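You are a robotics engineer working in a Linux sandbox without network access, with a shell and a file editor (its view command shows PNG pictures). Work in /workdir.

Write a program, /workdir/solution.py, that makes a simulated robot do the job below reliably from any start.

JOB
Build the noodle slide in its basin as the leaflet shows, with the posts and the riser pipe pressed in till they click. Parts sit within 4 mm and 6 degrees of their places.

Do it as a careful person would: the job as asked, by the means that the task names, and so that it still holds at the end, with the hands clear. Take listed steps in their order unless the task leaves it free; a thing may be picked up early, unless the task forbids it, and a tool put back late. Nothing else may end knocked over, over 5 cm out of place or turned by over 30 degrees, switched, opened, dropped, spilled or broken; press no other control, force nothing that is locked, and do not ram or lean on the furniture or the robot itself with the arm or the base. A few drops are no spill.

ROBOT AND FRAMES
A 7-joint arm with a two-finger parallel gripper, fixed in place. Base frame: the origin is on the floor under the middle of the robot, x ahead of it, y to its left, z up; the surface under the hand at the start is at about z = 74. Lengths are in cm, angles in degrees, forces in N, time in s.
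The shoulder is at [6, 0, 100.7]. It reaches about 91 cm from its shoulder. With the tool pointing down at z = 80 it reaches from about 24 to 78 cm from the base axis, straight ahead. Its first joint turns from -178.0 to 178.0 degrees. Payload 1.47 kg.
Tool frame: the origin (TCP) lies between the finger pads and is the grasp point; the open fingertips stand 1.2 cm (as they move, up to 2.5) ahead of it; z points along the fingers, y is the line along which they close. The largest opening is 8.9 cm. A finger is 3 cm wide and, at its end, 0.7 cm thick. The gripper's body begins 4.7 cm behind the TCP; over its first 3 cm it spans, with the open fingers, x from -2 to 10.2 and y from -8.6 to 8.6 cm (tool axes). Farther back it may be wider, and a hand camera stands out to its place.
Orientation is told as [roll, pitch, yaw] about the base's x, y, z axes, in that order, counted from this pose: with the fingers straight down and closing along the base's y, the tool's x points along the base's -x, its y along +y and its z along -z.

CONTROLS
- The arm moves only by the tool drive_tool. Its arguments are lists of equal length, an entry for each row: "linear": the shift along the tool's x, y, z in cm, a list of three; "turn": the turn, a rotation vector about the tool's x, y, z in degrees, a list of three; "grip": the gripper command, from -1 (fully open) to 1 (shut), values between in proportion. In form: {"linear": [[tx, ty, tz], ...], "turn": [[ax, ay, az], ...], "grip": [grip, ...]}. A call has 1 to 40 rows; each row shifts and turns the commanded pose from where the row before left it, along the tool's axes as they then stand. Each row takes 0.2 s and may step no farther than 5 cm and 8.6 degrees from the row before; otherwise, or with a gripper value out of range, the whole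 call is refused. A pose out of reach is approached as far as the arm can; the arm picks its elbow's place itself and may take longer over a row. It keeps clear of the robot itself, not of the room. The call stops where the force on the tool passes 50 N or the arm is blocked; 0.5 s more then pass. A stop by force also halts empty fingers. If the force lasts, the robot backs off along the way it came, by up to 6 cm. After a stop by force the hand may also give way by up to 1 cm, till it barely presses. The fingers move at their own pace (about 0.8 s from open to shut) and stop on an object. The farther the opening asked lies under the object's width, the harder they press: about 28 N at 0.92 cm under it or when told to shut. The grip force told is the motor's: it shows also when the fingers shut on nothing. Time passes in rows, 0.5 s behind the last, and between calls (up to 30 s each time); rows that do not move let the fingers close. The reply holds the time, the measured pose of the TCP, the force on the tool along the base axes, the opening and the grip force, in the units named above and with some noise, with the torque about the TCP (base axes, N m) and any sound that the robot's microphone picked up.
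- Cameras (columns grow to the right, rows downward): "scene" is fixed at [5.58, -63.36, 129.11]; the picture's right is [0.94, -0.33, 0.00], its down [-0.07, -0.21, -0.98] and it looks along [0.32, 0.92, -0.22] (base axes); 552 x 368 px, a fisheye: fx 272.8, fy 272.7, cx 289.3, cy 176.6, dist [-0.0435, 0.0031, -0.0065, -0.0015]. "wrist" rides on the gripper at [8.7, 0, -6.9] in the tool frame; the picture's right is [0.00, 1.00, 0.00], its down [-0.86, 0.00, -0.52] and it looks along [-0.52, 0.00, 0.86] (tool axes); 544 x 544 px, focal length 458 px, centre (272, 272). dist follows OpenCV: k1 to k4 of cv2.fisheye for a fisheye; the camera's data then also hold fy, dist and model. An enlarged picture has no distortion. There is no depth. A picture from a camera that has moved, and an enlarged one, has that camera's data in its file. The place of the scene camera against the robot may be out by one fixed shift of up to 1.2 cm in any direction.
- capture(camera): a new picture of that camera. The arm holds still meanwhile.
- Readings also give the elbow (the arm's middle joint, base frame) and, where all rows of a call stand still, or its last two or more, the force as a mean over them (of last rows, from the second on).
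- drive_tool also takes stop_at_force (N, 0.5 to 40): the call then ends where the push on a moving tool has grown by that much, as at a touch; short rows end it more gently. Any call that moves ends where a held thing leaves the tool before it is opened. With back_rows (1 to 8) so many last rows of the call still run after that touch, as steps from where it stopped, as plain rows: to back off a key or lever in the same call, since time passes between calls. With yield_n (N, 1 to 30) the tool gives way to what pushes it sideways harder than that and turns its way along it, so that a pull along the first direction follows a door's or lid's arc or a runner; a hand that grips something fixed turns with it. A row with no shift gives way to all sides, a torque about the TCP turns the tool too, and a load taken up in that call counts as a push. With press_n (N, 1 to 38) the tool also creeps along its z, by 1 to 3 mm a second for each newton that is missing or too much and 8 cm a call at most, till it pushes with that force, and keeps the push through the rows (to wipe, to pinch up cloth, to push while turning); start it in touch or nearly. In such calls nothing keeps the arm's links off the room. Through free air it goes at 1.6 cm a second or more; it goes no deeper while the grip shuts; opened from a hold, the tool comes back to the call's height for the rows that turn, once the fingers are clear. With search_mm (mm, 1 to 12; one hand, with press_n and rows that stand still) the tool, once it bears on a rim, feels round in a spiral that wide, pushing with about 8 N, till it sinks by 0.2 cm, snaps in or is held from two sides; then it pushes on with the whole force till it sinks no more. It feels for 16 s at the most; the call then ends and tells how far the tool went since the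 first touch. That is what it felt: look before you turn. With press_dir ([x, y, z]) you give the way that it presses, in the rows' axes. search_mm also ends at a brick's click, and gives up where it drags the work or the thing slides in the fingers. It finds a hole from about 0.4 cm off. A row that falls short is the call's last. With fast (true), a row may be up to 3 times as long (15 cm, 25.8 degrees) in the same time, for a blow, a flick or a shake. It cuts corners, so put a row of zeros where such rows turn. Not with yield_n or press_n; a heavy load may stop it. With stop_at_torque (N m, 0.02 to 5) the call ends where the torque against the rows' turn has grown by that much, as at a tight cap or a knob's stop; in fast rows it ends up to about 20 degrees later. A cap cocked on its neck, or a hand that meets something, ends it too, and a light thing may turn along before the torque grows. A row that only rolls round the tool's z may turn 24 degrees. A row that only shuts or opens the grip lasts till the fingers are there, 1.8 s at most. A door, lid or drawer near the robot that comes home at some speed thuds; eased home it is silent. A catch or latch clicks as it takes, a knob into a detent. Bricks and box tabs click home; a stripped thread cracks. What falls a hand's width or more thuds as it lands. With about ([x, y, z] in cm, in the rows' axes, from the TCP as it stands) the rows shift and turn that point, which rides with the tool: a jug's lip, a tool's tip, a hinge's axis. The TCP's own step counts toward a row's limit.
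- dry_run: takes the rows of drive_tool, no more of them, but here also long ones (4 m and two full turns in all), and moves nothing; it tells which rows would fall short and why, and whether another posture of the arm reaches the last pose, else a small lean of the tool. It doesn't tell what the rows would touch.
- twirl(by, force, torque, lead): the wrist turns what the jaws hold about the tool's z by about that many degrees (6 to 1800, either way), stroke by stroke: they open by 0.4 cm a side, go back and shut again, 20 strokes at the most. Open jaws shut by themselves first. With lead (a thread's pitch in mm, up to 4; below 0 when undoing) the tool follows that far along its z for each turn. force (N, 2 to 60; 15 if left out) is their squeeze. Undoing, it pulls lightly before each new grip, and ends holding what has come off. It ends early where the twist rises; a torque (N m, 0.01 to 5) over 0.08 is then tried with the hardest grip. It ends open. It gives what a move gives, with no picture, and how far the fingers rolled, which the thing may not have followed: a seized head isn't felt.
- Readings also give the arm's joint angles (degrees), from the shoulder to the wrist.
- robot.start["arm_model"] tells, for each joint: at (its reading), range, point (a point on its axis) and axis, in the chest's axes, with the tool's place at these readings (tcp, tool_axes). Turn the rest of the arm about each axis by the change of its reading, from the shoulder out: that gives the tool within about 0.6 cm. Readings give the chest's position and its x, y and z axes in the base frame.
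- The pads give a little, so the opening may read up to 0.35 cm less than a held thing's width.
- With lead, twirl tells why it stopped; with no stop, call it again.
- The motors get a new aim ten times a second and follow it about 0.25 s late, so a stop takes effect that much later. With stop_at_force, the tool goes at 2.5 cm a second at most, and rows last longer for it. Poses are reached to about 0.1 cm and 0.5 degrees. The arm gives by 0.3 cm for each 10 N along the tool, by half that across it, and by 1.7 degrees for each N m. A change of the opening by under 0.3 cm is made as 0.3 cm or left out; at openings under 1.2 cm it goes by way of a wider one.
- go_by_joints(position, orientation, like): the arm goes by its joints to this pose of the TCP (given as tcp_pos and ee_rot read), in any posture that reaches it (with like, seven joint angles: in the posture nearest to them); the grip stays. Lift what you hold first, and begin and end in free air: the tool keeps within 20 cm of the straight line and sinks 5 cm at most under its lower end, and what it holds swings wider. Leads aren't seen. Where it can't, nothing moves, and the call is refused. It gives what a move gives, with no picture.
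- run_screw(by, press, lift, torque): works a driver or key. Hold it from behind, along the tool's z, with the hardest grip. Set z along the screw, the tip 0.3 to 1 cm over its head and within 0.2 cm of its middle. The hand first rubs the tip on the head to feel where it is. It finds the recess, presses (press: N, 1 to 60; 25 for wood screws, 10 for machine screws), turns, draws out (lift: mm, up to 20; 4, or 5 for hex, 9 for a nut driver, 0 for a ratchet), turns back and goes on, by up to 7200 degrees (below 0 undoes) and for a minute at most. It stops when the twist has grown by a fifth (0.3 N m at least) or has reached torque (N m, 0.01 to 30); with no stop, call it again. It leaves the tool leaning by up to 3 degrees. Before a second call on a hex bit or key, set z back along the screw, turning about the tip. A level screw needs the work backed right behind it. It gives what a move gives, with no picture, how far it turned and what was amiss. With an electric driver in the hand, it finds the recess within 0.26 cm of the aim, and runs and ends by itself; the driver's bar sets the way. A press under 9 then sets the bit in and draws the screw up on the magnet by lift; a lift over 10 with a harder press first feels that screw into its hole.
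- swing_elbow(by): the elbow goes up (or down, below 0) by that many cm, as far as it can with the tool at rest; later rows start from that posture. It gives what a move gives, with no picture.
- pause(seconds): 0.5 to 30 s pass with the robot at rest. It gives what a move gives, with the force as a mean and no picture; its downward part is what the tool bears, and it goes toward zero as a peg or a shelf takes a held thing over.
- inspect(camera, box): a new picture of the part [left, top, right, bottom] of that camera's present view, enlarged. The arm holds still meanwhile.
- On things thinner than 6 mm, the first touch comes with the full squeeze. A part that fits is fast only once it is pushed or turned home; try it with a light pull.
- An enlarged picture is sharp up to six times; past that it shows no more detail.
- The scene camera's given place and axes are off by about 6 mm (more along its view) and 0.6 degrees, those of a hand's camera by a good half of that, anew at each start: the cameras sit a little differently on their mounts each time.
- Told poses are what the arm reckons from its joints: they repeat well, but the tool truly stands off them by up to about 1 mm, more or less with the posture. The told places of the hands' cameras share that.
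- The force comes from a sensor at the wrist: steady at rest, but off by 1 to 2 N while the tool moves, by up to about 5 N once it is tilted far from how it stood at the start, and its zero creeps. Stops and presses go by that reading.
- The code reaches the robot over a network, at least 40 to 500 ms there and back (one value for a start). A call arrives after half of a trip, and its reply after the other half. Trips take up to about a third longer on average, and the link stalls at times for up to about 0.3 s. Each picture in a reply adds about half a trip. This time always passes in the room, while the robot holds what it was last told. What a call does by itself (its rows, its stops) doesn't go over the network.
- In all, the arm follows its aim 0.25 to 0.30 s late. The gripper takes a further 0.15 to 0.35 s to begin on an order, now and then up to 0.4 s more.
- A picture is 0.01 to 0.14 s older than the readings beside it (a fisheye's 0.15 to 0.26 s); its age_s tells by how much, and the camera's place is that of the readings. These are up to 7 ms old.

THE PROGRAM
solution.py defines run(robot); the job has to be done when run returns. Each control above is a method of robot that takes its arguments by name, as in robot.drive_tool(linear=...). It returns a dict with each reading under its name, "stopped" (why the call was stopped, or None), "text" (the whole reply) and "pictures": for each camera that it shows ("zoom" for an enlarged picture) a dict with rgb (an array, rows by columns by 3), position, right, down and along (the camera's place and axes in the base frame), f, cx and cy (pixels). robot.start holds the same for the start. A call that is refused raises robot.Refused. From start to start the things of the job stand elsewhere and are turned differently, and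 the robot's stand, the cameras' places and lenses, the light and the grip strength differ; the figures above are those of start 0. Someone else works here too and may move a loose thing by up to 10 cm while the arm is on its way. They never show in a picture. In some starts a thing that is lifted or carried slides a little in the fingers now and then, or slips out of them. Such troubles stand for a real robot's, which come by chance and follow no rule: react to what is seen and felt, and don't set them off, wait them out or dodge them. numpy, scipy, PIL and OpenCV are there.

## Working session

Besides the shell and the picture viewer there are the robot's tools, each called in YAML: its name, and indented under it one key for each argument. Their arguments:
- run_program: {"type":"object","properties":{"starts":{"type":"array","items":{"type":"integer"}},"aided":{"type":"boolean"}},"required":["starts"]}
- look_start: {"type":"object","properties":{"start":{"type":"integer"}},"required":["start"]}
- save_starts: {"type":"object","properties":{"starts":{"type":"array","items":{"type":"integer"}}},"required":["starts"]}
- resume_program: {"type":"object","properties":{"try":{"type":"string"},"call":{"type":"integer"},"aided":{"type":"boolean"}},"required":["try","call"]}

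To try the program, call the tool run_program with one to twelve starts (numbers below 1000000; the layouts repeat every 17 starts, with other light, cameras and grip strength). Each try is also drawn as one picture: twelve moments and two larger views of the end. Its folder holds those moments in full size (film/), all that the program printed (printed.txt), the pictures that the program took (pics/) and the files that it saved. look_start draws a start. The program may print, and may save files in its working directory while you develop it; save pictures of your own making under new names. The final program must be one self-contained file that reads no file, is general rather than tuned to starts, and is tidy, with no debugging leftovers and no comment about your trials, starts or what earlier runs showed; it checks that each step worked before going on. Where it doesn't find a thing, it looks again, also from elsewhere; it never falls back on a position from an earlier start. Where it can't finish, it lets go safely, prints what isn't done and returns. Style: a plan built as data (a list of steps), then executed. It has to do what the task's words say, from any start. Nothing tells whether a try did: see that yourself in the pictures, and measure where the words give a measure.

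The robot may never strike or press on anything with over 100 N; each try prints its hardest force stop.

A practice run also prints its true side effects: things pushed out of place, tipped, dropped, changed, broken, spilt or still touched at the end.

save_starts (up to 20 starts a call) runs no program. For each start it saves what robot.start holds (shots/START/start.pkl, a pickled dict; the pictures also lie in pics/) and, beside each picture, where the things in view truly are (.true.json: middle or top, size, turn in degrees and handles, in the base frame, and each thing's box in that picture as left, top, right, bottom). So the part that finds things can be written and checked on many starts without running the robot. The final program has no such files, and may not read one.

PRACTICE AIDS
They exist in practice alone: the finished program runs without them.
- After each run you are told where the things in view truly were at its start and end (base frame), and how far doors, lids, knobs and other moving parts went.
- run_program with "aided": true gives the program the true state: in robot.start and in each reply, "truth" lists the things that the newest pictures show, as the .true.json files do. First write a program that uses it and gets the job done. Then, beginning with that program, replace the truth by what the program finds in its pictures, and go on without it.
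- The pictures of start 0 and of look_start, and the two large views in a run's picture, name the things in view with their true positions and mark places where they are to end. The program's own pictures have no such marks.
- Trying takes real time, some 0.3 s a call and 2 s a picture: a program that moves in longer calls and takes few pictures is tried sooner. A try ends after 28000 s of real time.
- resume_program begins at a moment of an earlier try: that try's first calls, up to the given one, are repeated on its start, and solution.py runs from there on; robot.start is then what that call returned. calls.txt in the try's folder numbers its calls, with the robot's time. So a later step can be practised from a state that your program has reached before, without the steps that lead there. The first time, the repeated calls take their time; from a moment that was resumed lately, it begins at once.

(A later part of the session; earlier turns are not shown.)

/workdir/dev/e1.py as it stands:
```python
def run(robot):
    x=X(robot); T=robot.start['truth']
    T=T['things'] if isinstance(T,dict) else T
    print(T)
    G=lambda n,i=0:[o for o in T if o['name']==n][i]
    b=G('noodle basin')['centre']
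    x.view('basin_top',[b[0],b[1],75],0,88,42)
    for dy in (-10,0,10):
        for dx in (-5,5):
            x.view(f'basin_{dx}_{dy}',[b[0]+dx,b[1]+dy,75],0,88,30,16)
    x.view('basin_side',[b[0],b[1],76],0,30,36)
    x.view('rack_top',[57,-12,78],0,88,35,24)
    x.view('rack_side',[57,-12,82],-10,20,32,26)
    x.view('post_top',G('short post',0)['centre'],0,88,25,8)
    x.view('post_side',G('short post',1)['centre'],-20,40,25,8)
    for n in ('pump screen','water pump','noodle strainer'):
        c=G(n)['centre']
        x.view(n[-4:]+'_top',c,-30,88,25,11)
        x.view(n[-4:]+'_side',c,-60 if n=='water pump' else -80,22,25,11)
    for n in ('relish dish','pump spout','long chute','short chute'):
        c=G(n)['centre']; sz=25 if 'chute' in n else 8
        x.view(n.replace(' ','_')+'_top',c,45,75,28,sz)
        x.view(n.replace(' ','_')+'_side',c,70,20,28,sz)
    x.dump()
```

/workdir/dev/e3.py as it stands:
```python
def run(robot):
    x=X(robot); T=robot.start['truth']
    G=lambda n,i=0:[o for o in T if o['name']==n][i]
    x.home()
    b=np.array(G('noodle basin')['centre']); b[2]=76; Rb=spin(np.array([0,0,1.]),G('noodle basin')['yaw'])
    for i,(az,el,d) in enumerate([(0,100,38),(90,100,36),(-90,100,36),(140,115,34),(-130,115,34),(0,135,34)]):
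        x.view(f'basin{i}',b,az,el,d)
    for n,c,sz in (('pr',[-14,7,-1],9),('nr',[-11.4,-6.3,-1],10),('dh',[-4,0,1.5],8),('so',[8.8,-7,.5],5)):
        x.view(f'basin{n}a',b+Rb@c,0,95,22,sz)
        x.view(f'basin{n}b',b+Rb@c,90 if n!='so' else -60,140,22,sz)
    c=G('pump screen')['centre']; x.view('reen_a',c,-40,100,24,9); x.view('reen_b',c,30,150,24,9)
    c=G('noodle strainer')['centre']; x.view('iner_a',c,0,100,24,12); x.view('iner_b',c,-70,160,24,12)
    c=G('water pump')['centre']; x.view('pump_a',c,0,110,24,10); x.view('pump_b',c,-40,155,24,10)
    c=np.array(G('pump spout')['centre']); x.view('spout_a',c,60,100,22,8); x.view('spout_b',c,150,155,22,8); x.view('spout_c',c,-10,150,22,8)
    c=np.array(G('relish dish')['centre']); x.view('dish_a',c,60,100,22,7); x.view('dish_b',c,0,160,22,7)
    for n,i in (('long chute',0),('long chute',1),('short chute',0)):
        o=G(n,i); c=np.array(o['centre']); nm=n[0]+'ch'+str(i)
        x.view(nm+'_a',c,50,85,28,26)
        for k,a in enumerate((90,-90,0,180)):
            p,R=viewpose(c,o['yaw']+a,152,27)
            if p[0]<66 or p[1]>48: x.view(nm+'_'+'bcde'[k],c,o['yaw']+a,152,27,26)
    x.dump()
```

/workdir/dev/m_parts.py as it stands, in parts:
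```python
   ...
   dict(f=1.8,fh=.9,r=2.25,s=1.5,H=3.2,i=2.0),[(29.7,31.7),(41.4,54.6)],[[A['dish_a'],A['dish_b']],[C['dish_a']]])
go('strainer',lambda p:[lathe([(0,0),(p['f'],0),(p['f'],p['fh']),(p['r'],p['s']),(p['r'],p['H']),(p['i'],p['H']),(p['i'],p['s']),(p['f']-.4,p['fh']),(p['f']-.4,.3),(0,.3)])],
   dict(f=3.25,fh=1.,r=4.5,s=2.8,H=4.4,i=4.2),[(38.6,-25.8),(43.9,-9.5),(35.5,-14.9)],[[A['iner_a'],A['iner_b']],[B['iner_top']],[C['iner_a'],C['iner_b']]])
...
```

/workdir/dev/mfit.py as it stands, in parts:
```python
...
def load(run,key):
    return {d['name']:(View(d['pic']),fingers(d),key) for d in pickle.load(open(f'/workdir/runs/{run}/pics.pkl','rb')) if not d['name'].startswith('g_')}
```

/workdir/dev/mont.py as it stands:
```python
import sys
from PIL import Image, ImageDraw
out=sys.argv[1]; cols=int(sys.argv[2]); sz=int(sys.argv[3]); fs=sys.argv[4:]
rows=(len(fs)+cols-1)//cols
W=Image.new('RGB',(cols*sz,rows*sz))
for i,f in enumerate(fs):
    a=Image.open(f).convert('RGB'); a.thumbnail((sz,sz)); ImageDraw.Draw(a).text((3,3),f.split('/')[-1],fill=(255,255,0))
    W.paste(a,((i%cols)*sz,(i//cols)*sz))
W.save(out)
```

View /workdir/pics/a.png

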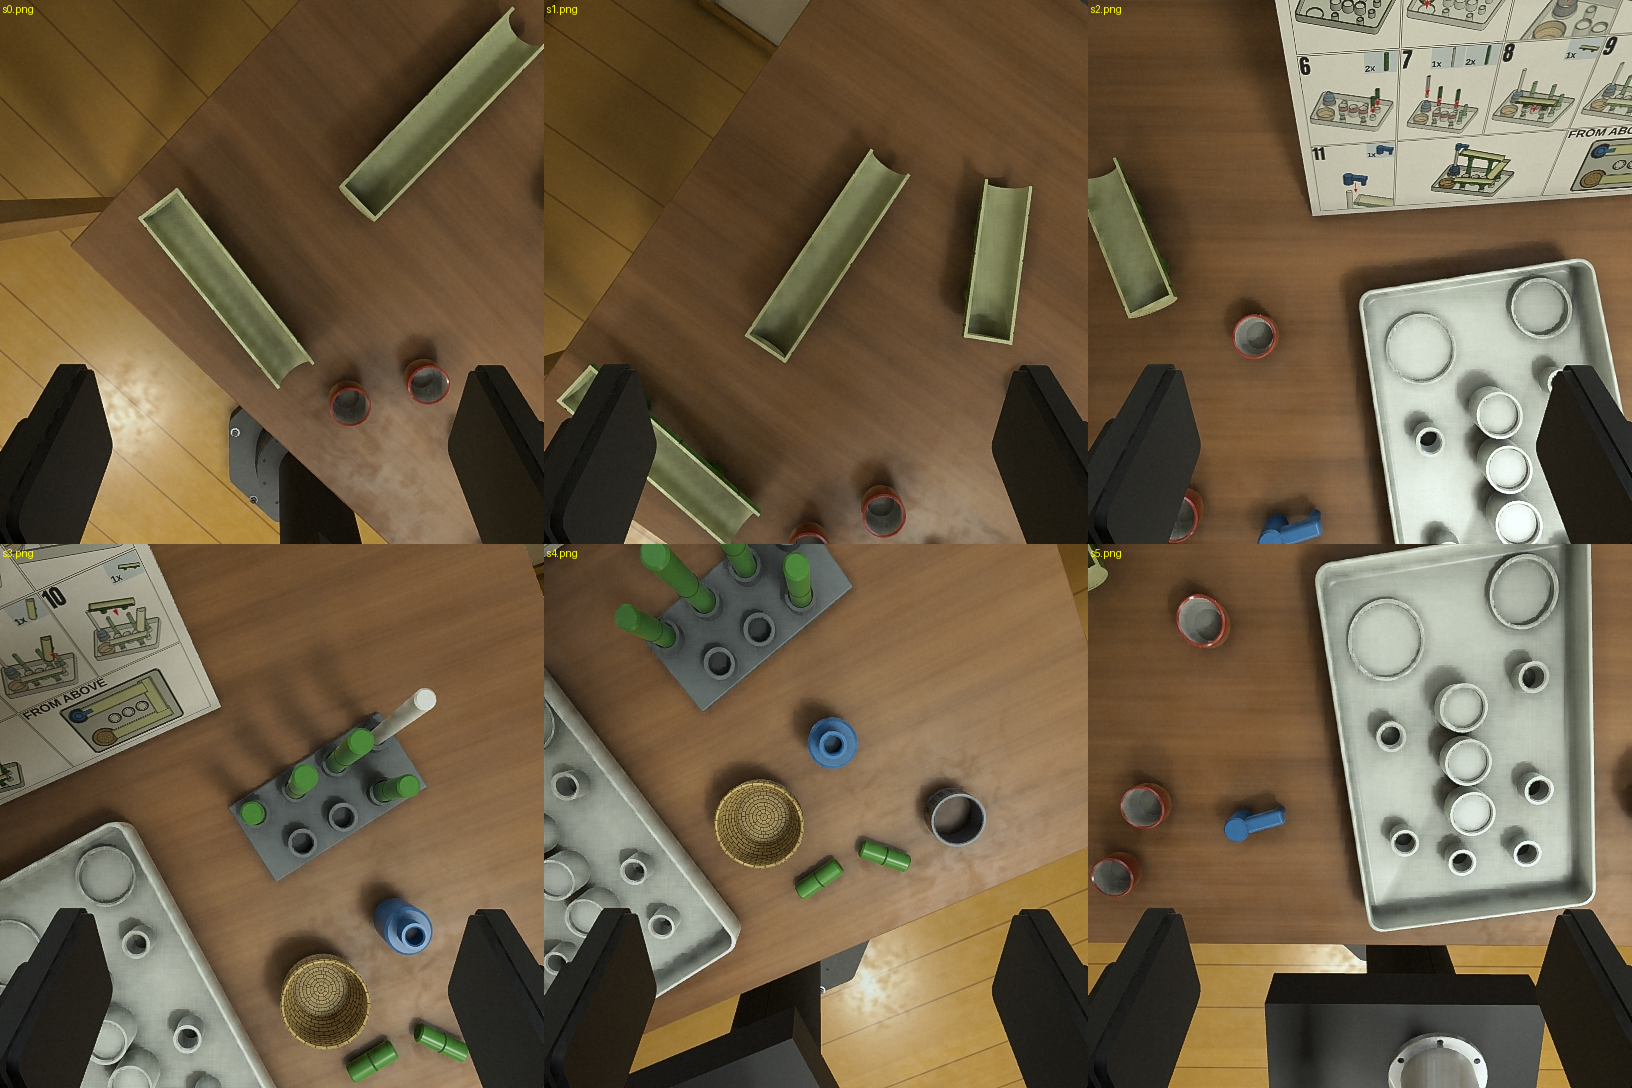

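View /workdir/pics/leaf.png

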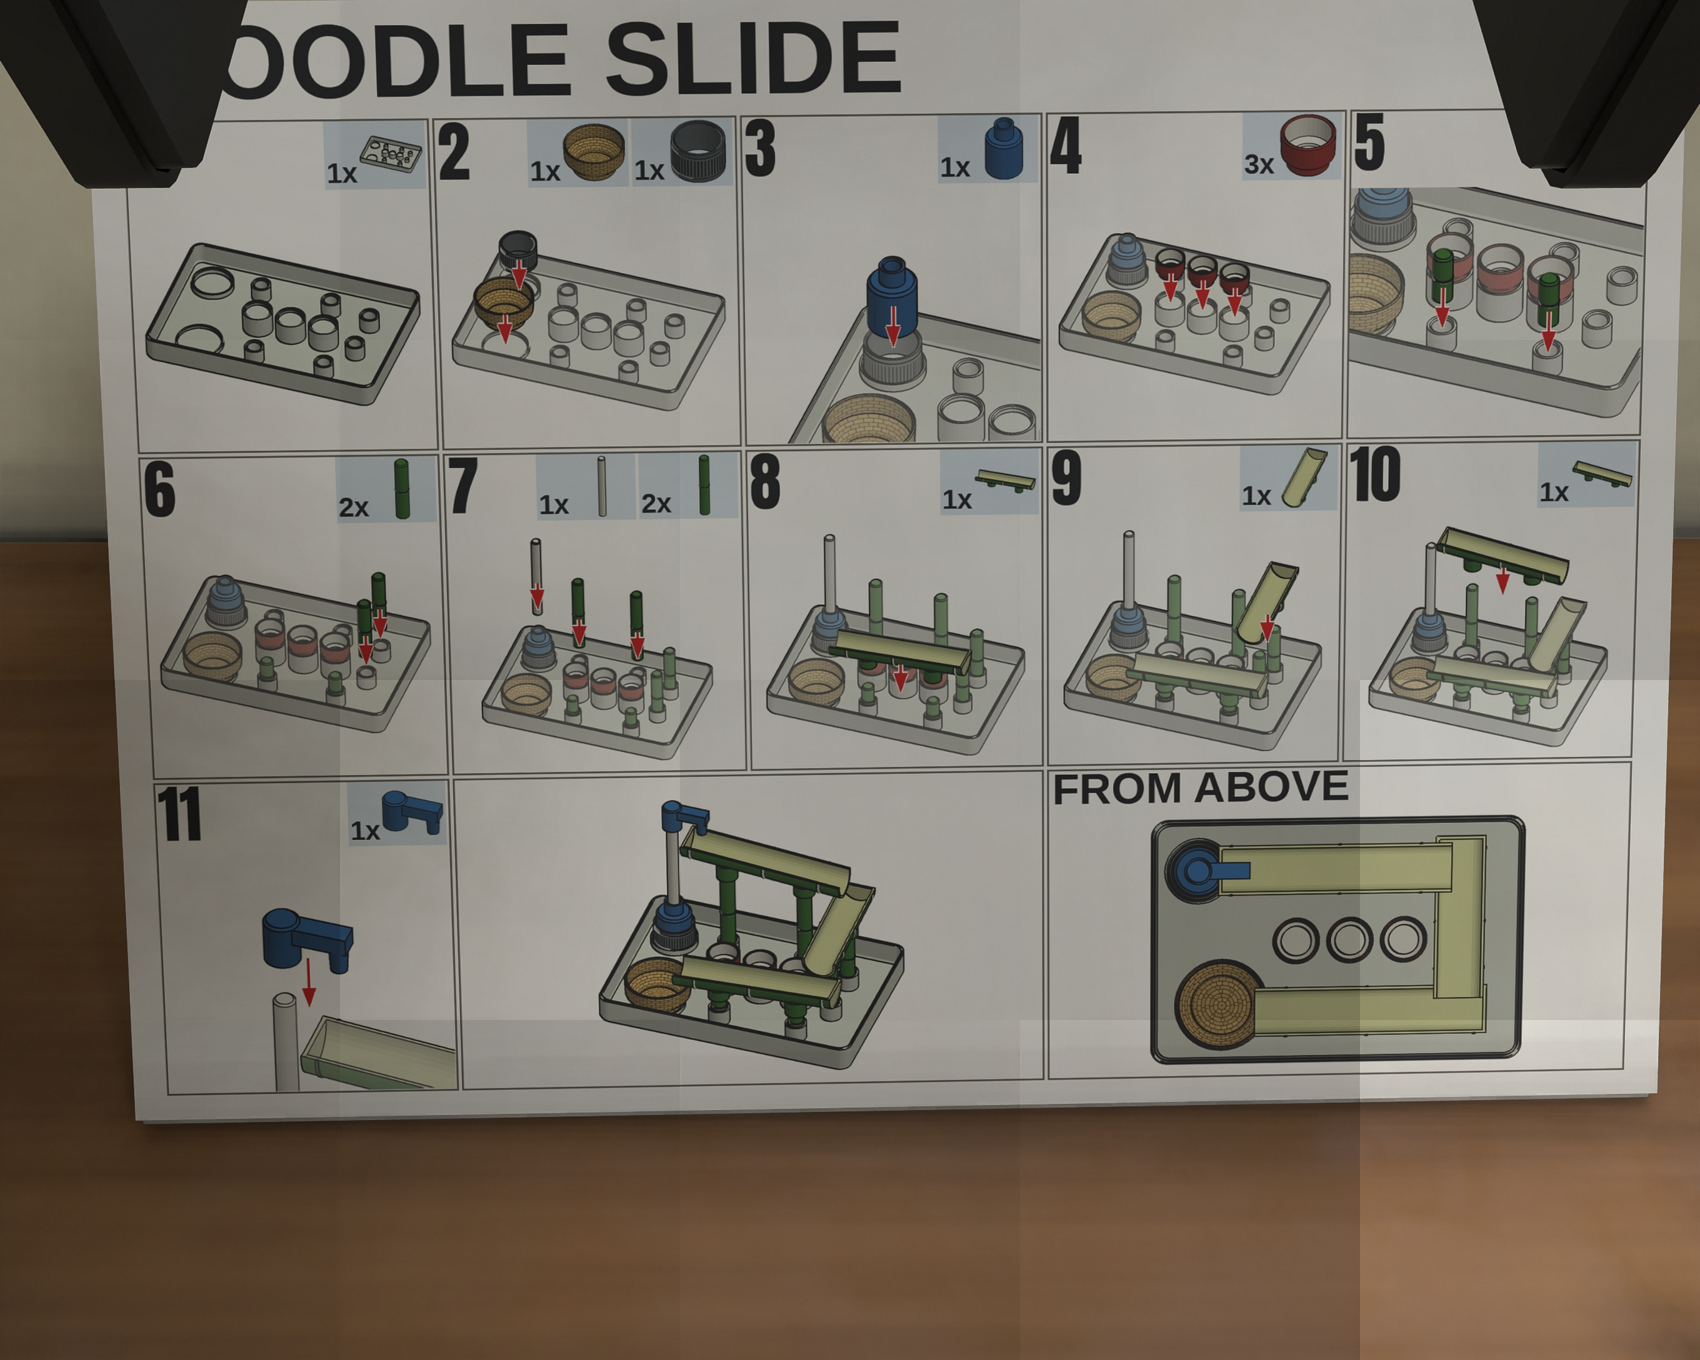

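```bash
cd /workdir && python - <<'E'
import pickle, numpy as np
s=pickle.load(open('shots/0/start.pkl','rb'))
print(s.keys()); print(s['arm_model'])
import json,glob
for k in range(17):
    T={}
    for f in glob.glob(f'shots/{k}/pics/*.true.json'):
        for o in json.load(open(f))['things']: T[(o['name'],tuple(o['centre']))]=o
    print(k,' | '.join(f"{o['name'].split()[0][:2]}{o['name'].split()[-1][:2]} {o['centre'][0]:.0f},{o['centre'][1]:.0f},{o['yaw']:.0f}" for o in sorted(T.values(),key=lambda o:o['name'])))
E
```

```text
dict_keys(['stopped', 'text', 't', 'tcp_pos', 'ee_rot', 'ft_force', 'ft_torque', 'gripper_width', 'gripper_force', 'joint angles', 'elbow', 'chest position', 'chest axes', 'pictures', 'arm_model'])
{'at': [65.46, -37.92, -34.27, 130.04, -20.37, 83.17, -140.32], 'range': [[-175.0, 175.0], [-116.0, 118.0], [-175.0, 175.0], [-3.0, 181.0], [-175.0, 175.0], [-95.0, 178.0], [-175.0, 175.0]], 'point': [[6.0, 0.0, 0.0], [6.0, 0.0, 0.0], [-1.48, -16.38, 23.12], [2.63, -14.49, 25.78], [31.18, 5.72, 28.93], [31.18, 5.72, 28.93], [37.02, 10.58, 19.23]], 'axis': [[0.0, 0.0, 1.0], [-0.9097, 0.4154, 0.0], [-0.2552, -0.559, 0.7889], [-0.5672, 0.7473, 0.346], [0.7637, 0.6346, -0.1187], [-0.6391, 0.7692, 0.0004], [-0.0001, 0.0005, -1.0]], 'slides': [False, False, False, False, False, False, False], 'tcp': [37.02, 10.59, 4.25], 'tool_axes': [[-1.0, -0.0008, 0.0001], [-0.0008, 1.0, 0.0005], [-0.0001, 0.0005, -1.0]]}
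0 loch 34,54,-98 | loch 60,52,1 | mepo 61,-36,-77 | mepo 63,-22,-77 | noba 48,-0,-171 | nost 43,-22,-85 | pusc 34,-41,75 | pusp 40,21,-73 | redi 34,36,174 | redi 59,25,68 | redi 42,32,61 | shch 69,38,26 | shpo 34,-25,-165 | shpo 33,-32,-41 | tapo 64,-27,-77 | wapu 47,-32,145
1 loch 65,29,1 | loch 47,38,-172 | mepo 55,-36,-65 | mepo 54,-22,-65 | noba 42,5,-90 | nost 39,-26,-90 | pusc 28,-38,-121 | pusp 58,55,-51 | redi 30,32,68 | redi 49,30,166 | redi 23,6,-141 | shch 30,50,150 | shpo 31,-17,54 | shpo 27,-10,-38 | tapo 56,-27,-65 | wapu 25,-27,-9
2 loch 44,39,-180 | loch 54,47,-178 | mepo 54,-18,-90 | mepo 59,-6,-90 | noba 47,17,-88 | nost 44,-10,-80 | pusc 32,-14,32 | pusp 38,68,-39 | redi 46,54,-57 | redi 56,66,-2 | redi 30,30,-98 | shch 68,55,-178 | shpo 43,-19,82 | shpo 71,-10,165 | tapo 59,-11,-90 | wapu 37,-35,-66
3 loch 50,36,-180 | loch 50,44,179 | mepo 53,-24,-85 | mepo 57,-12,-85 | noba 48,12,-91 | nost 42,-17,-91 | pusc 41,-27,-165 | pusp 57,60,-129 | redi 36,62,72 | redi 30,55,99 | redi 27,45,42 | shch 50,51,178 | shpo 64,-37,-157 | shpo 78,-11,-141 | tapo 57,-16,-85 | wapu 31,-12,163
4 loch 52,50,-178 | loch 50,58,-179 | mepo 52,-17,-88 | mepo 56,-4,-88 | noba 50,25,-78 | nost 41,-1,-86 | pusc 33,-21,-171 | pusp 49,70,-106 | redi 28,41,-13 | redi 34,66,131 | redi 34,58,22 | shch 59,70,87 | shpo 63,-5,146 | shpo 30,-8,119 | tapo 56,-9,-88 | wapu 29,4,-114
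5 loch 44,30,-8 | loch 49,38,178 | mepo 54,-31,-101 | mepo 62,-20,-101 | noba 51,5,-94 | nost 37,-23,-5 | pusc 39,-33,146 | pusp 40,54,-164 | redi 32,41,-133 | redi 28,32,119 | redi 54,57,31 | shch 54,46,180 | shpo 72,-36,-150 | shpo 48,-43,-39 | tapo 61,-25,-101 | wapu 65,-47,-152
6 loch 45,64,72 | loch 48,45,15 | mepo 61,-25,-66 | mepo 61,-11,-66 | noba 45,16,-90 | nost 40,-20,149 | pusc 36,-9,0 | pusp 31,68,-32 | redi 32,39,-14 | redi 31,47,21 | redi 33,57,-83 | shch 58,63,80 | shpo 64,-0,58 | shpo 48,-8,-152 | tapo 63,-16,-66 | wapu 39,-33,155
7 loch 44,45,-179 | loch 45,53,-176 | mepo 48,-18,-90 | mepo 53,-5,-90 | noba 46,20,-79 | nost 39,-9,-88 | pusc 32,-22,-45 | pusp 55,63,165 | redi 26,36,-149 | redi 25,65,-78 | redi 22,54,35 | shch 37,67,148 | shpo 42,-28,-32 | shpo 61,-7,155 | tapo 53,-10,-90 | wapu 70,-21,38
8 loch 60,31,-90 | loch 51,48,180 | mepo 53,-22,-90 | mepo 58,-10,-90 | noba 43,15,-91 | nost 36,-15,-120 | pusc 60,-34,131 | pusp 44,40,-169 | redi 41,55,65 | redi 37,66,76 | redi 34,46,164 | shch 62,63,70 | shpo 59,7,-15 | shpo 41,-25,83 | tapo 58,-15,-90 | wapu 66,-15,-140
9 loch 52,40,176 | loch 51,48,180 | mepo 55,-21,-90 | mepo 60,-9,-90 | noba 48,16,-88 | nost 43,-14,-91 | pusc 33,-15,-128 | pusp 42,62,-156 | redi 31,32,-49 | redi 33,65,-15 | redi 29,46,-84 | shch 64,56,-172 | shpo 73,-18,-159 | shpo 69,-30,-135 | tapo 60,-14,-90 | wapu 31,-26,-78
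10 loch 51,34,180 | loch 52,42,-175 | mepo 56,-16,-90 | noba 47,12,20 | nost 35,-15,117 | pusc 31,-30,-20 | pusp 40,62,-94 | redi 49,52,111 | redi 33,42,-116 | redi 39,53,91 | shch 61,60,108 | shpo 51,-10,21 | shpo 64,-21,144 | tapo 56,-21,-90 | tapo 56,-26,-90 | wapu 45,-26,92
11 loch 51,44,180 | loch 52,53,-180 | mepo 49,-17,-79 | mepo 52,-4,-79 | noba 50,22,-91 | nost 45,-31,-101 | pusc 29,-26,158 | pusp 47,72,168 | redi 29,19,-155 | redi 36,70,-82 | redi 32,59,180 | shch 58,60,-174 | shpo 62,-6,-161 | shpo 45,-4,-89 | tapo 53,-9,-79 | wapu 31,1,154
12 loch 61,46,176 | loch 43,65,-16 | mepo 53,-18,-79 | mepo 56,-5,-79 | noba 52,20,-94 | nost 41,-6,-94 | pusc 42,-18,-158 | pusp 31,38,-165 | redi 30,21,48 | redi 28,30,-87 | redi 38,46,-134 | shch 65,65,89 | shpo 56,-32,-151 | shpo 47,-18,164 | tapo 57,-10,-79 | wapu 30,0,-78
13 loch 49,40,176 | loch 45,49,-178 | mepo 48,-19,-108 | mepo 57,-9,-108 | noba 44,16,-91 | nost 31,-16,-4 | pusc 59,-36,62 | pusp 30,62,-101 | redi 39,57,115 | redi 25,24,-111 | redi 28,45,1 | shch 44,66,175 | shpo 60,-5,73 | shpo 28,-4,-15 | tapo 55,-14,-108 | wapu 31,-25,62
14 loch 45,29,-173 | loch 48,39,179 | mepo 46,-34,-103 | mepo 54,-23,-103 | noba 40,4,87 | nost 33,-22,-63 | pusc 36,-34,131 | pusp 29,56,161 | redi 26,30,71 | redi 26,38,19 | redi 40,51,158 | shch 70,41,-5 | shpo 55,-36,17 | shpo 60,-10,152 | tapo 53,-28,-103 | wapu 26,-34,-81
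15 loch 56,45,171 | loch 51,52,180 | mepo 51,-19,-99 | mepo 58,-7,-99 | noba 51,20,-94 | nost 40,-6,-91 | pusc 35,-19,5 | pusp 34,55,-59 | redi 34,68,-118 | redi 34,47,3 | redi 31,31,-96 | shch 51,72,-133 | shpo 31,21,-52 | shpo 64,-11,146 | tapo 57,-12,-99 | wapu 40,-28,123
16 loch 53,31,-174 | loch 51,42,179 | mepo 52,-32,-84 | mepo 56,-19,-84 | noba 50,5,-90 | nost 33,-20,-94 | pusc 40,-46,-140 | pusp 32,42,-116 | redi 48,58,-127 | redi 31,19,-82 | redi 31,30,27 | shch 63,54,146 | shpo 44,-33,-161 | shpo 61,-29,55 | tapo 56,-24,-84 | wapu 33,-30,82
```

```bash
mkdir -p /workdir/src && cd /workdir && cat > src/a_base.py <<'E'
"""Builds the noodle slide: finds the parts with the wrist camera and fits them in the leaflet's order.

Lengths are in cm, angles in degrees, forces in N. A pose is a 4 x 4 matrix.
"""
import re
from dataclasses import dataclass, field
from functools import lru_cache

import cv2
import numpy as np
from scipy.spatial import cKDTree
from scipy.spatial.transform import Rotation

TABLE = 74.0
X, Y, Z = np.eye(3)
inv, norm = np.linalg.inv, np.linalg.norm


# ---------------------------------------------------------------- poses

def spin(axis, degrees):
    return Rotation.from_rotvec(np.multiply.outer(np.radians(degrees), axis)).as_matrix()


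def pose(place=(0, 0, 0), turn=np.eye(3)):
    T = np.eye(4)
    T[:3, :3], T[:3, 3] = turn, place
    return T


def shift(x=0.0, y=0.0, z=0.0):
    return pose((x, y, z))


def about(axis, degrees):
    return pose(turn=spin(axis, degrees))


def twist(six):
    return pose(six[:3], Rotation.from_rotvec(six[3:], degrees=True).as_matrix())


def untwist(T):
    return np.r_[T[:3, 3], Rotation.from_matrix(T[:3, :3]).as_rotvec(degrees=True)]


def apply(T, points):
    return points @ T[:3, :3].T + T[:3, 3]


def apart(A, B):
    """The distance and the angle between two poses."""
    six = untwist(inv(A) @ B)
    return norm(six[:3]), norm(six[3:])


def angle(a, b):
    return np.degrees(np.arctan2(norm(np.cross(a, b)), np.dot(a, b)))


def heading(vector):
    return np.degrees(np.arctan2(vector[..., 1], vector[..., 0]))


def wrap(degrees):
    return (degrees + 180) % 360 - 180

E
cat > src/b_arm.py <<'E'

# ---------------------------------------------------------------- the arm's kinematics

class Arm:
    """Kinematics from the robot's own arm model, for postures with the elbow up and the third joint at zero."""
    LOW = np.array([-150, -75, -1, 14, -115, -70, -158])
    HIGH = np.array([150, 105, 1, 165, 115, 160, 158])

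    def __init__(self, start):
        model, chest = start["arm_model"], np.array(start["chest position"])
        self.points, self.axes = np.array(model["point"]) + chest, np.array(model["axis"])
        self.axes /= norm(self.axes, axis=1)[:, None]
        self.tool = pose(model["tcp"] + chest, Rotation.from_matrix(np.transpose(model["tool_axes"])).as_matrix())
        self.tool, self.points, self.axes = (part[0] for part in self.forward(-np.array(model["at"])))
        self.shoulder = self.points[1]

    def forward(self, joints):
        """The tool's poses, and each joint's point and axis, for rows of joint angles."""
        joints = np.atleast_2d(joints)
        T, points, axes = np.tile(np.eye(4), (len(joints), 1, 1)), [], []
        for point, axis, turn in zip(self.points, self.axes, joints.T):
            points.append(T[:, :3, :3] @ point + T[:, :3, 3])
            axes.append(T[:, :3, :3] @ axis)
            T[:, :3, :3] = T[:, :3, :3] @ spin(axis, turn)
            T[:, :3, 3] = points[-1] - T[:, :3, :3] @ point
        return T @ self.tool, np.stack(points, 1), np.stack(axes, 1)

    def _with_last_joint(self, poses, q7):
        """The joints that bring the wrist where q7 puts it, how far they miss being square, and the reach left."""
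        moved = poses @ inv(self.tool)
        hand = moved[:, :3, :3] @ spin(self.axes[6], -q7)
        wrist = (moved[:, :3, :3] @ self.points[6] + moved[:, :3, 3]
                 + hand @ (self.points[5] - self.points[6]) - self.shoulder)
        upper, fore = (complex(v[2], v[0]) for v in (self.points[3] - self.shoulder, self.points[5] - self.points[3]))
        span = wrist[:, 2] + 1j * np.hypot(wrist[:, 0], wrist[:, 1])
        cosine = (abs(span) ** 2 + abs(upper) ** 2 - abs(fore) ** 2) / (2 * abs(span) * abs(upper))
        elbow = abs(upper) * np.exp(1j * (np.angle(span) - np.arccos(np.clip(cosine, -1, 1))))
        q1, q2 = heading(wrist), np.angle(elbow / upper, deg=True)
        q4 = (q2 - np.angle((span - elbow) / fore, deg=True) + 90) % 360 - 90
        rest = (spin(Z, q1) @ spin(Y, q2 - q4)).transpose(0, 2, 1) @ hand
        q5 = np.degrees(np.arctan2(rest[:, 0, 1], rest[:, 1, 1]))
        q6 = np.degrees(np.arctan2(-rest[:, 2, 0], rest[:, 2, 2]))
        return np.c_[q1, q2, 0 * q1, q4, q5, q6, q7], rest[:, 2, 1], abs(upper) + abs(fore) - abs(span)

    def inverse(self, poses):
        """Joint angles for each pose; NaN where it is out of easy reach."""
        poses, grid = np.reshape(poses, (-1, 4, 4)), np.linspace(-180, 180, 31)
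        miss = self._with_last_joint(np.repeat(poses, len(grid), 0), np.tile(grid, len(poses)))[1]
        miss = miss.reshape(len(poses), -1)
        which, at = np.nonzero(miss[:, :-1] * miss[:, 1:] <= 0)
        low, high, at_low = grid[at], grid[at + 1], miss[which, at]
        for _ in range(10):
            joints, miss, slack = self._with_last_joint(poses[which], (low + high) / 2)
            beyond = miss * at_low > 0
            low, high = np.where(beyond, joints[:, 6], low), np.where(beyond, high, joints[:, 6])
        good = np.flatnonzero((slack > 0.6) & (joints > self.LOW).all(1) & (joints < self.HIGH).all(1))
        good = good[np.argsort(-abs(joints[good, 4]))]
        found = np.full((len(poses), 7), np.nan)
        found[which[good]] = joints[good]
        return found

E
cat > dev/t_arm.py <<'E'
import pickle,time
exec(open('/workdir/src/a_base.py').read()+open('/workdir/src/b_arm.py').read())
s=pickle.load(open('/workdir/shots/0/start.pkl','rb')); A=Arm(s)
print(A.points.round(2),A.axes.round(3),A.tool.round(2),sep='\n')
rng=np.random.default_rng(0); q=rng.uniform([-60,-30,0,30,-70,20,-150],[60,70,0,150,70,130,150],(1000,7))
T=A.forward(q)[0]; t=time.time(); q2=A.inverse(T); print(time.time()-t,np.isnan(q2[:,0]).mean(),np.nanpercentile(abs(q2-q).max(1),[50,90,99]))
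ok=~np.isnan(q2[:,0]); T2=A.forward(q2[ok])[0]; print(np.percentile(abs(T2-T[ok]).max((1,2)),[50,90,100]))
DOWN=np.diag([1.,-1,-1,1])
for tilt in (-45,-30,0,15,30,45,60,75):
    rs=np.arange(10,100,1.); q=A.inverse([shift(6+r,0,77)@about(Y,-tilt)@DOWN for r in rs]); ok=~np.isnan(q[:,0]); print(tilt,rs[ok].min(),rs[ok].max(),q[ok][0].round(),q[ok][-1].round())
for az in (30,60,90,120,150):
  for r in (25,40,60): print(az,r,A.inverse(shift(6+r,0,77)@about(Z,az)@about(Y,-45)@DOWN).round(),A.inverse(shift(6+r,0,77)@about(Z,az)@about(Y,30)@DOWN).round())
E
python dev/t_arm.py
```

```text
[[  5.99   0.   100.69]
 [  5.99   0.   100.69]
 [  5.99   0.   130.  ]
 [ 11.24   0.   129.99]
 [  3.49   0.   164.24]
 [  3.49   0.   164.24]
 [ -4.11   0.   173.94]]
[[ 0.  0.  1.]
 [ 0.  1.  0.]
 [ 0. -0.  1.]
 [ 0.  1.  0.]
 [ 0. -0.  1.]
 [ 0.  1.  0.]
 [-0.  0.  1.]]
[[ -1.    -0.    -0.    -4.11]
 [  0.    -1.     0.     0.  ]
 [ -0.     0.     1.   188.92]
 [  0.     0.     0.     1.  ]]
0.025165319442749023 1.0 [nan nan nan]
numpy/lib/_nanfunctions_impl.py:1406: RuntimeWarning: All-NaN slice encountered
  return _nanquantile_unchecked(
Traceback (most recent call last):
  File "/workdir/dev/t_arm.py", line 7, in <module>
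    ok=~np.isnan(q2[:,0]); T2=A.forward(q2[ok])[0]; print(np.percentile(abs(T2-T[ok]).max((1,2)),[50,90,100]))
                                                          ~~~~~~~~~~~~~^^^^^^^^^^^^^^^^^^^^^^^^^^^^^^^^^^^^^^
IndexError: index -1 is out of bounds for axis 0 with size 0
```

```bash
cd /workdir && python - <<'E'
s=open('src/b_arm.py').read()
s=s.replace("q4 = (q2 - np.angle((span - elbow) / fore, deg=True) + 90) % 360 - 90","q4 = (np.angle((span - elbow) / fore, deg=True) - q2 + 90) % 360 - 90").replace("spin(Y, q2 - q4)","spin(Y, q2 + q4)").replace("np.arctan2(rest[:, 0, 1], rest[:, 1, 1])","np.arctan2(-rest[:, 0, 1], rest[:, 1, 1])")
open('src/b_arm.py','w').write(s)
E
python dev/t_arm.py | tail -n +19
```

```text
0.02290964126586914 0.093 [0.00664674 0.01289991 0.01726697]
[0.00133277 0.00300273 0.0054901 ]
-45 10.0 52.0 [ -0.  -2.  -0. 164.  -0.  63.   0.] [ -0.  71.  -0.  41.   0. 113.   0.]
-30 16.0 58.0 [ -0.  -8.  -0. 165.  -0.  54.   0.] [-0. 67. -0. 44. -0. 99.  0.]
0 30.0 71.0 [ -0.  -6.  -0. 164.  -0.  22.   0.] [-0. 66. -0. 47. -0. 67.  0.]
15 36.0 77.0 [ -0.   1.  -0. 164.  -0.   0.   0.] [-0. 68. -0. 48. -0. 49.  0.]
30 40.0 82.0 [ -0.  12.  -0. 164.  -0. -26.   0.] [-0. 72. -0. 48. -0. 30.  0.]
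45 42.0 86.0 [ -0.  28.  -0. 164.  -0. -56.   0.] [-0. 81. -0. 39. -0. 14.  0.]
60 52.0 86.0 [ -0.  45.  -0. 144.  -0. -69.   0.] [  0.  83.   0.  47.   0. -10.  -0.]
75 65.0 85.0 [ -0.  63.  -0. 112.  -0. -70.   0.] [ -0.  93.  -0.  41.  -0. -28.   0.]
30 25 [[nan nan nan nan nan nan nan]] [[  8.   5.   0. 149. -13.  55. -11.]]
30 40 [[-28.  28.  -0. 158. -53. -49.  -7.]] [[  6.  26.   0. 117. -13.  65. -16.]]
30 60 [[-19.  45.  -0. 111. -77. -33.  35.]] [[  5.  70.   0.  39. -12.  98. -24.]]
60 25 [[ -56.   28.   -0.  157. -111.  -43.   -7.]] [[ 15.   0.   0. 155. -28.  50. -22.]]
60 40 [[ -17.   13.   -0.  145.   81.   44. -149.]] [[ 11.  21.   0. 125. -27.  57. -30.]]
60 60 [[ -11.   38.   -0.  106.   71.   45. -128.]] [[  9.  55.   0.  68. -24.  78. -42.]]
90 25 [[nan nan nan nan nan nan nan]] [[ 18.  -6.   0. 164. -45.  42. -32.]]
90 40 [[ -20.   22.   -0.  131.   51.   59. -150.]] [[ 12.  15.   0. 137. -44.  45. -42.]]
90 60 [[ -14.   50.   -0.   84.   47.   69. -131.]] [[  9.  44.   0.  90. -36.  58. -58.]]
120 25 [[nan nan nan nan nan nan nan]] [[nan nan nan nan nan nan nan]]
120 40 [[ -16.   31.   -0.  115.   31.   73. -156.]] [[  8.   9.   0. 146. -68.  30. -50.]]
120 60 [[ -13.   71.   -0.   42.   32.   99. -137.]] [[  6.  36.   0. 106. -50.  37. -73.]]
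150 25 [[nan nan nan nan nan nan nan]] [[nan nan nan nan nan nan nan]]
150 40 [[nan nan nan nan nan nan nan]] [[  -2.    8.   -0.  149. -104.   14.  -51.]]
150 60 [[nan nan nan nan nan nan nan]] [[ -1.  32.  -0. 114. -65.  16. -90.]]
```

```bash
cd /workdir && sed -i 's/HIGH = np.array(\[150, 105, 1, 165, 115, 160, 158\])/HIGH = np.array([150, 105, 1, 175, 115, 160, 158])/' src/b_arm.py && cat > src/c_shapes.py <<'E'

# ---------------------------------------------------------------- shapes of the things

WOOD, GREEN, PALE, BLUE, RED, TAN, SLATE, WHITE, UNSEEN = range(9)


def lathe(profile, x=0.0, y=0.0, arc=360):
    """A grid of points: a profile of (radius, height) turned about an upright axis."""
    radius, height = np.array(profile, float).T
    turn = np.radians(np.arange(0, arc + 1, 11.25))
    return np.stack([x + np.outer(radius, np.cos(turn)), y + np.outer(radius, np.sin(turn)),
                     np.outer(height, np.ones(len(turn)))], -1)


def rounded(profile, half_x, half_y, x=0.0, steps=4):
    """A grid of points: a profile of (offset, height) led round a rectangle; offset -1 is the middle."""
    offset, height = np.array(profile, float).T
    corner = np.r_[np.repeat(np.arange(4), steps + 1), 0]
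    turn = np.radians(90 * corner + np.r_[np.tile(np.linspace(0, 90, steps + 1), 4), 0])
    ring = (offset >= 0)[:, None]
    return np.stack([x + ring * (np.outer(offset, np.cos(turn)) + half_x * np.array([1, -1, -1, 1])[corner]),
                     ring * (np.outer(offset, np.sin(turn)) + half_y * np.array([1, 1, -1, -1])[corner]),
                     np.outer(height, np.ones(len(turn)))], -1)


def block(half_x, half_y, low, high, x=0.0):
    return rounded([(-1, low), (0, low), (0, high), (-1, high)], half_x, half_y, x, 1)


def socket(outer, mouth, bore, top, x, y, floor=0.8):
    return lathe([(outer, 0.8), (outer, top), (mouth, top), (bore, top - 0.16), (bore, floor), (0, floor)], x, y)


class Shape:
    """A mesh made of coloured grids, with its edges and an even cloud of points on its faces."""

    def __init__(self, pieces, spacing=0.22):
        self.corners = np.concatenate([grid.reshape(-1, 3) for grid, _ in pieces])
        faces, colours, first = [], [], 0
        for grid, colour in pieces:
            index = first + np.arange(grid.size // 3).reshape(grid.shape[:2])
            a, b, c, d = (part.ravel() for part in (index[:-1, :-1], index[:-1, 1:], index[1:, 1:], index[1:, :-1]))
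            faces += [np.c_[a, b, c], np.c_[a, c, d]]
            colours += 2 * [np.repeat(np.broadcast_to(colour, len(grid) - 1), grid.shape[1] - 1)]
            first += index.size
        _, kept, same = np.unique(self.corners.round(4) + 0.0, axis=0, return_index=True, return_inverse=True)
        faces = kept[same.ravel()][np.concatenate(faces)]
        a, b, c = self.corners[faces].transpose(1, 0, 2)
        normals = np.cross(b - a, c - a)
        area = norm(normals, axis=1) / 2
        real = area > 1e-7
        self.faces, self.colours, area = faces[real], np.concatenate(colours)[real], area[real]
        self.normals = normals[real] / (2 * area[:, None])

        sides = np.sort(self.faces[:, [0, 1, 1, 2, 2, 0]].reshape(-1, 2), 1)
        self.edges, one = np.unique(sides, axis=0, return_index=True)
        other = len(sides) - 1 - np.unique(sides[::-1], axis=0, return_index=True)[1]
        self.beside = np.c_[one, other] // 3
        self.sharp = np.einsum("ij,ij->i", *self.normals[self.beside.T]) < 0.8

        random = np.random.default_rng(0)
        face = random.choice(len(area), int(6 * area.sum() / spacing ** 2), p=area / area.sum())
        points = np.einsum("ij,ijk->ik", random.dirichlet([1, 1, 1], len(face)), self.corners[self.faces[face]])
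        even = np.sort(np.unique(np.floor(points / spacing), axis=0, return_index=True)[1])
        self.points, self.point_faces = points[even], face[even]
        hull = np.r_[self.corners, self.points]
        self.cloud = hull[np.unique(np.floor(hull / 0.5), axis=0, return_index=True)[1]]
        self.low, self.high = self.corners.min(0), self.corners.max(0)
        self.middle = (self.low + self.high) / 2

    def resting(self, turn):
        """The pose of the shape, so turned, with its middle over the origin and its lowest point at zero."""
        return shift(*-apply(turn, self.middle)[:2], -apply(turn, self.corners)[:, 2].min()) @ turn


def rod_shape(radius, length, colour):
    return Shape([(lathe([(0, 0), (radius - 0.17, 0), (radius, 0.17), (radius, length - 0.17),
                          (radius - 0.17, length), (0, length)]), colour)])


def chute_shape(half, feet, rim):
    """A sloping half pipe on two sockets, closed at its high end (-x)."""
    outer, inner, back = 2.4, 2.1, 0.32 - half
    pipe = lathe([(0, -half), (outer, -half), (outer, half), (inner, half), (inner, back), (0, back)], arc=180)
    cut = np.array([[(-half, 0, 0), (back, 0, 0)], [(-half, outer, 0), (back, inner, 0)],
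                    [(half, outer, 0), (half, inner, 0)]])
    slope = shift(z=rim) @ about(Y, 4)
    pieces = [(pipe[..., [2, 0, 1]] * [1, -1, -1], [PALE, GREEN, PALE, PALE, PALE]),
              (cut[:, ::-1], PALE), (cut * [1, -1, 1], PALE)]
    return Shape([(apply(slope, grid), colour) for grid, colour in pieces]
                 + [(lathe([(0, 0), (1.43, 0), (1.43, 2.2), (0, 2.2)], x), GREEN) for x in (-feet, feet)])


POST_SOCKETS = {"short": [(-2.2, -7), (8.8, -7)], "medium": [(11.8, 5.5), (11.8, -1.3)], "tall": [(-5.8, 7), (5.2, 7)]}
DISH_HOLDERS = [(-4, 0), (1.2, 0), (6.4, 0)]
PUMP_RING, STRAINER_RING = (-13.5, 7), (-11.2, -6.2)
RACK_SLOTS = [(x, 2.55) for x in (-7.5, -2.5, 2.5, 7.5)] + [(x, -2.6) for x in (-5, 0, 5)]
FLOOR = 0.8

SHAPES = {
    "basin": Shape(
        [(rounded([(1.6, 0.1), (1.6, 4.25), (1.26, 4.25), (1.26, FLOOR), (-1, FLOOR)], 16.4, 10.4), WHITE),
         (socket(3.21, 3.0, 2.85, 1.7, *PUMP_RING), WHITE), (socket(3.71, 3.5, 3.35, 1.4, *STRAINER_RING), WHITE)]
        + [(socket(1.45, 1.17, 1.02, 3.2, *at), WHITE) for pair in POST_SOCKETS.values() for at in pair]
        + [(socket(2.26, 2.02, 1.87, 4.2, *at, floor=3.6), WHITE) for at in DISH_HOLDERS], 0.3),
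    "rack": Shape([(block(9.6, 4.75, 0, FLOOR), SLATE)]
                  + [(socket(1.5, 1.25, 1.12, 2.7, *at), SLATE) for at in RACK_SLOTS]),
    "strainer": Shape([(lathe([(0, 0), (3.22, 0), (3.22, 1.05), (4.5, 2.9), (4.5, 4.4), (4.2, 4.4), (4.2, 2.95),
                               (2.9, 1.1), (2.9, 0.3), (0, 0.3)]), TAN)]),
    "screen": Shape([(lathe([(2.45, 0), (2.77, 0), (2.77, 3.6), (2.55, 3.6), (2.45, 3.45), (2.45, 0)]), SLATE)]),
    "pump": Shape([(lathe([(0, 0), (2.2, 0), (2.37, 0.17), (2.37, 5.18), (2.1, 5.45), (1.25, 5.45), (1.25, 7.3),
                           (0.98, 7.3), (0.82, 7.14), (0.82, 5.5), (0, 5.5)]), BLUE)]),
    "dish": Shape([(lathe([(0, 0), (1.75, 0), (1.75, 0.65), (2.25, 1.4), (2.25, 3.2), (1.95, 3.2), (1.95, 1.4),
                           (1.45, 0.65), (1.45, 0.3), (0, 0.3)]), 5 * [RED] + 4 * [WHITE])]),
    "short post": rod_shape(1.0, 5.5, GREEN),
    "medium post": rod_shape(1.0, 10.5, GREEN),
    "tall post": rod_shape(1.0, 15.0, GREEN),
    "riser": rod_shape(0.8, 16.8, WHITE),
    "long chute": chute_shape(11.27, 5.5, 4.69),
    "short chute": chute_shape(8.0, 3.4, 4.55),
    "spout": Shape([(lathe([(0, 0), (1.3, 0), (1.3, 3.4), (1.1, 3.6), (0, 3.6)]), BLUE),
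                    (lathe([(0, 0), (0.62, 0), (0.7, 2.4), (0, 2.4)], 4.23), BLUE),
                    (rounded([(-1, 2.1), (0.1, 2.1), (0.25, 2.25), (0.25, 3.2), (0.1, 3.35), (-1, 3.35)],
                             2.23, 0.55, 2.48, 2), BLUE)]),
}

E
python - <<'E'
import time; t=time.time()
exec(open('src/a_base.py').read()+open('src/c_shapes.py').read())
print(time.time()-t)
for k,s in SHAPES.items(): print(k,len(s.faces),len(s.edges),s.sharp.sum(),len(s.points),len(s.cloud))
E
python dev/mont.py pics/a.png 3 544 runs/009_start18/s{0,1,2,3,4,5}.png; ls runs/005_start2 runs/006_start1 runs/007_start8; grep -i -h leaflet runs/*/printed.txt | head
```

```text
0.5608844757080078
basin 3308 5148 1468 28968 9110
rack 2032 3160 908 13718 2396
strainer 512 768 128 6972 915
screen 320 480 128 3032 523
pump 576 864 288 2998 615
dish 512 768 128 2308 340
short post 256 384 128 936 162
medium post 256 384 128 1636 278
tall post 256 384 128 2300 389
riser 256 384 128 1785 395
long chute 392 588 202 9539 1408
short chute 392 588 202 7262 1103
spout 416 624 212 1679 306
runs/005_start2:
basin_-5_-10.png
basin_-5_0.png
basin_-5_10.png
basin_5_-10.png
basin_side.png
basin_top.png
calls.txt
film
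film.png
iner_top.png
long_chute_side.png
long_chute_top.png
pics
pics.pkl
post_side.png
post_top.png
printed.txt
pump_side.png
pump_spout_side.png
pump_top.png
rack_side.png
reen_top.png
relish_dish_side.png
short_chute_side.png
solution.py

runs/006_start1:
basin0.png
basin1.png
basin10.png
basin2.png
basin3.png
basin4.png
basin5.png
basin6.png
basin7.png
basin8.png
basin9.png
calls.txt
dish_a.png
dish_b.png
film
film.png
fingers_-0.1.png
fingers_-1.png
fingers_0.55.png
fingers_1.png
g_front_-0.1.png
g_front_-1.png
g_front_0.55.png
g_front_1.png
g_front_all.png
g_side_-0.1.png
g_side_-1.png
g_side_0.55.png
g_side_1.png
g_side_all.png
iner_a.png
iner_b.png
lch_a.png
lch_c.png
pics
pics.pkl
printed.txt
pump_a.png
pump_b.png
rack_a.png
rack_b.png
rack_c.png
reen_a.png
sch_a.png
sch_c.png
solution.py
spout_a.png

runs/007_start8:
basin0.png
basin1.png
basin2.png
basin3.png
basin4.png
basin5.png
basindha.png
basindhb.png
basinnra.png
basinnrb.png
basinpra.png
basinprb.png
basinsob.png
calls.txt
dish_a.png
film
film.png
iner_a.png
iner_b.png
lch0_a.png
lch0_c.png
lch0_d.png
lch1_a.png
lch1_b.png
lch1_d.png
pics
pics.pkl
printed.txt
pump_a.png
reen_a.png
sch0_a.png
sch0_e.png
solution.py
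spout_a.png
spout_b.png
```

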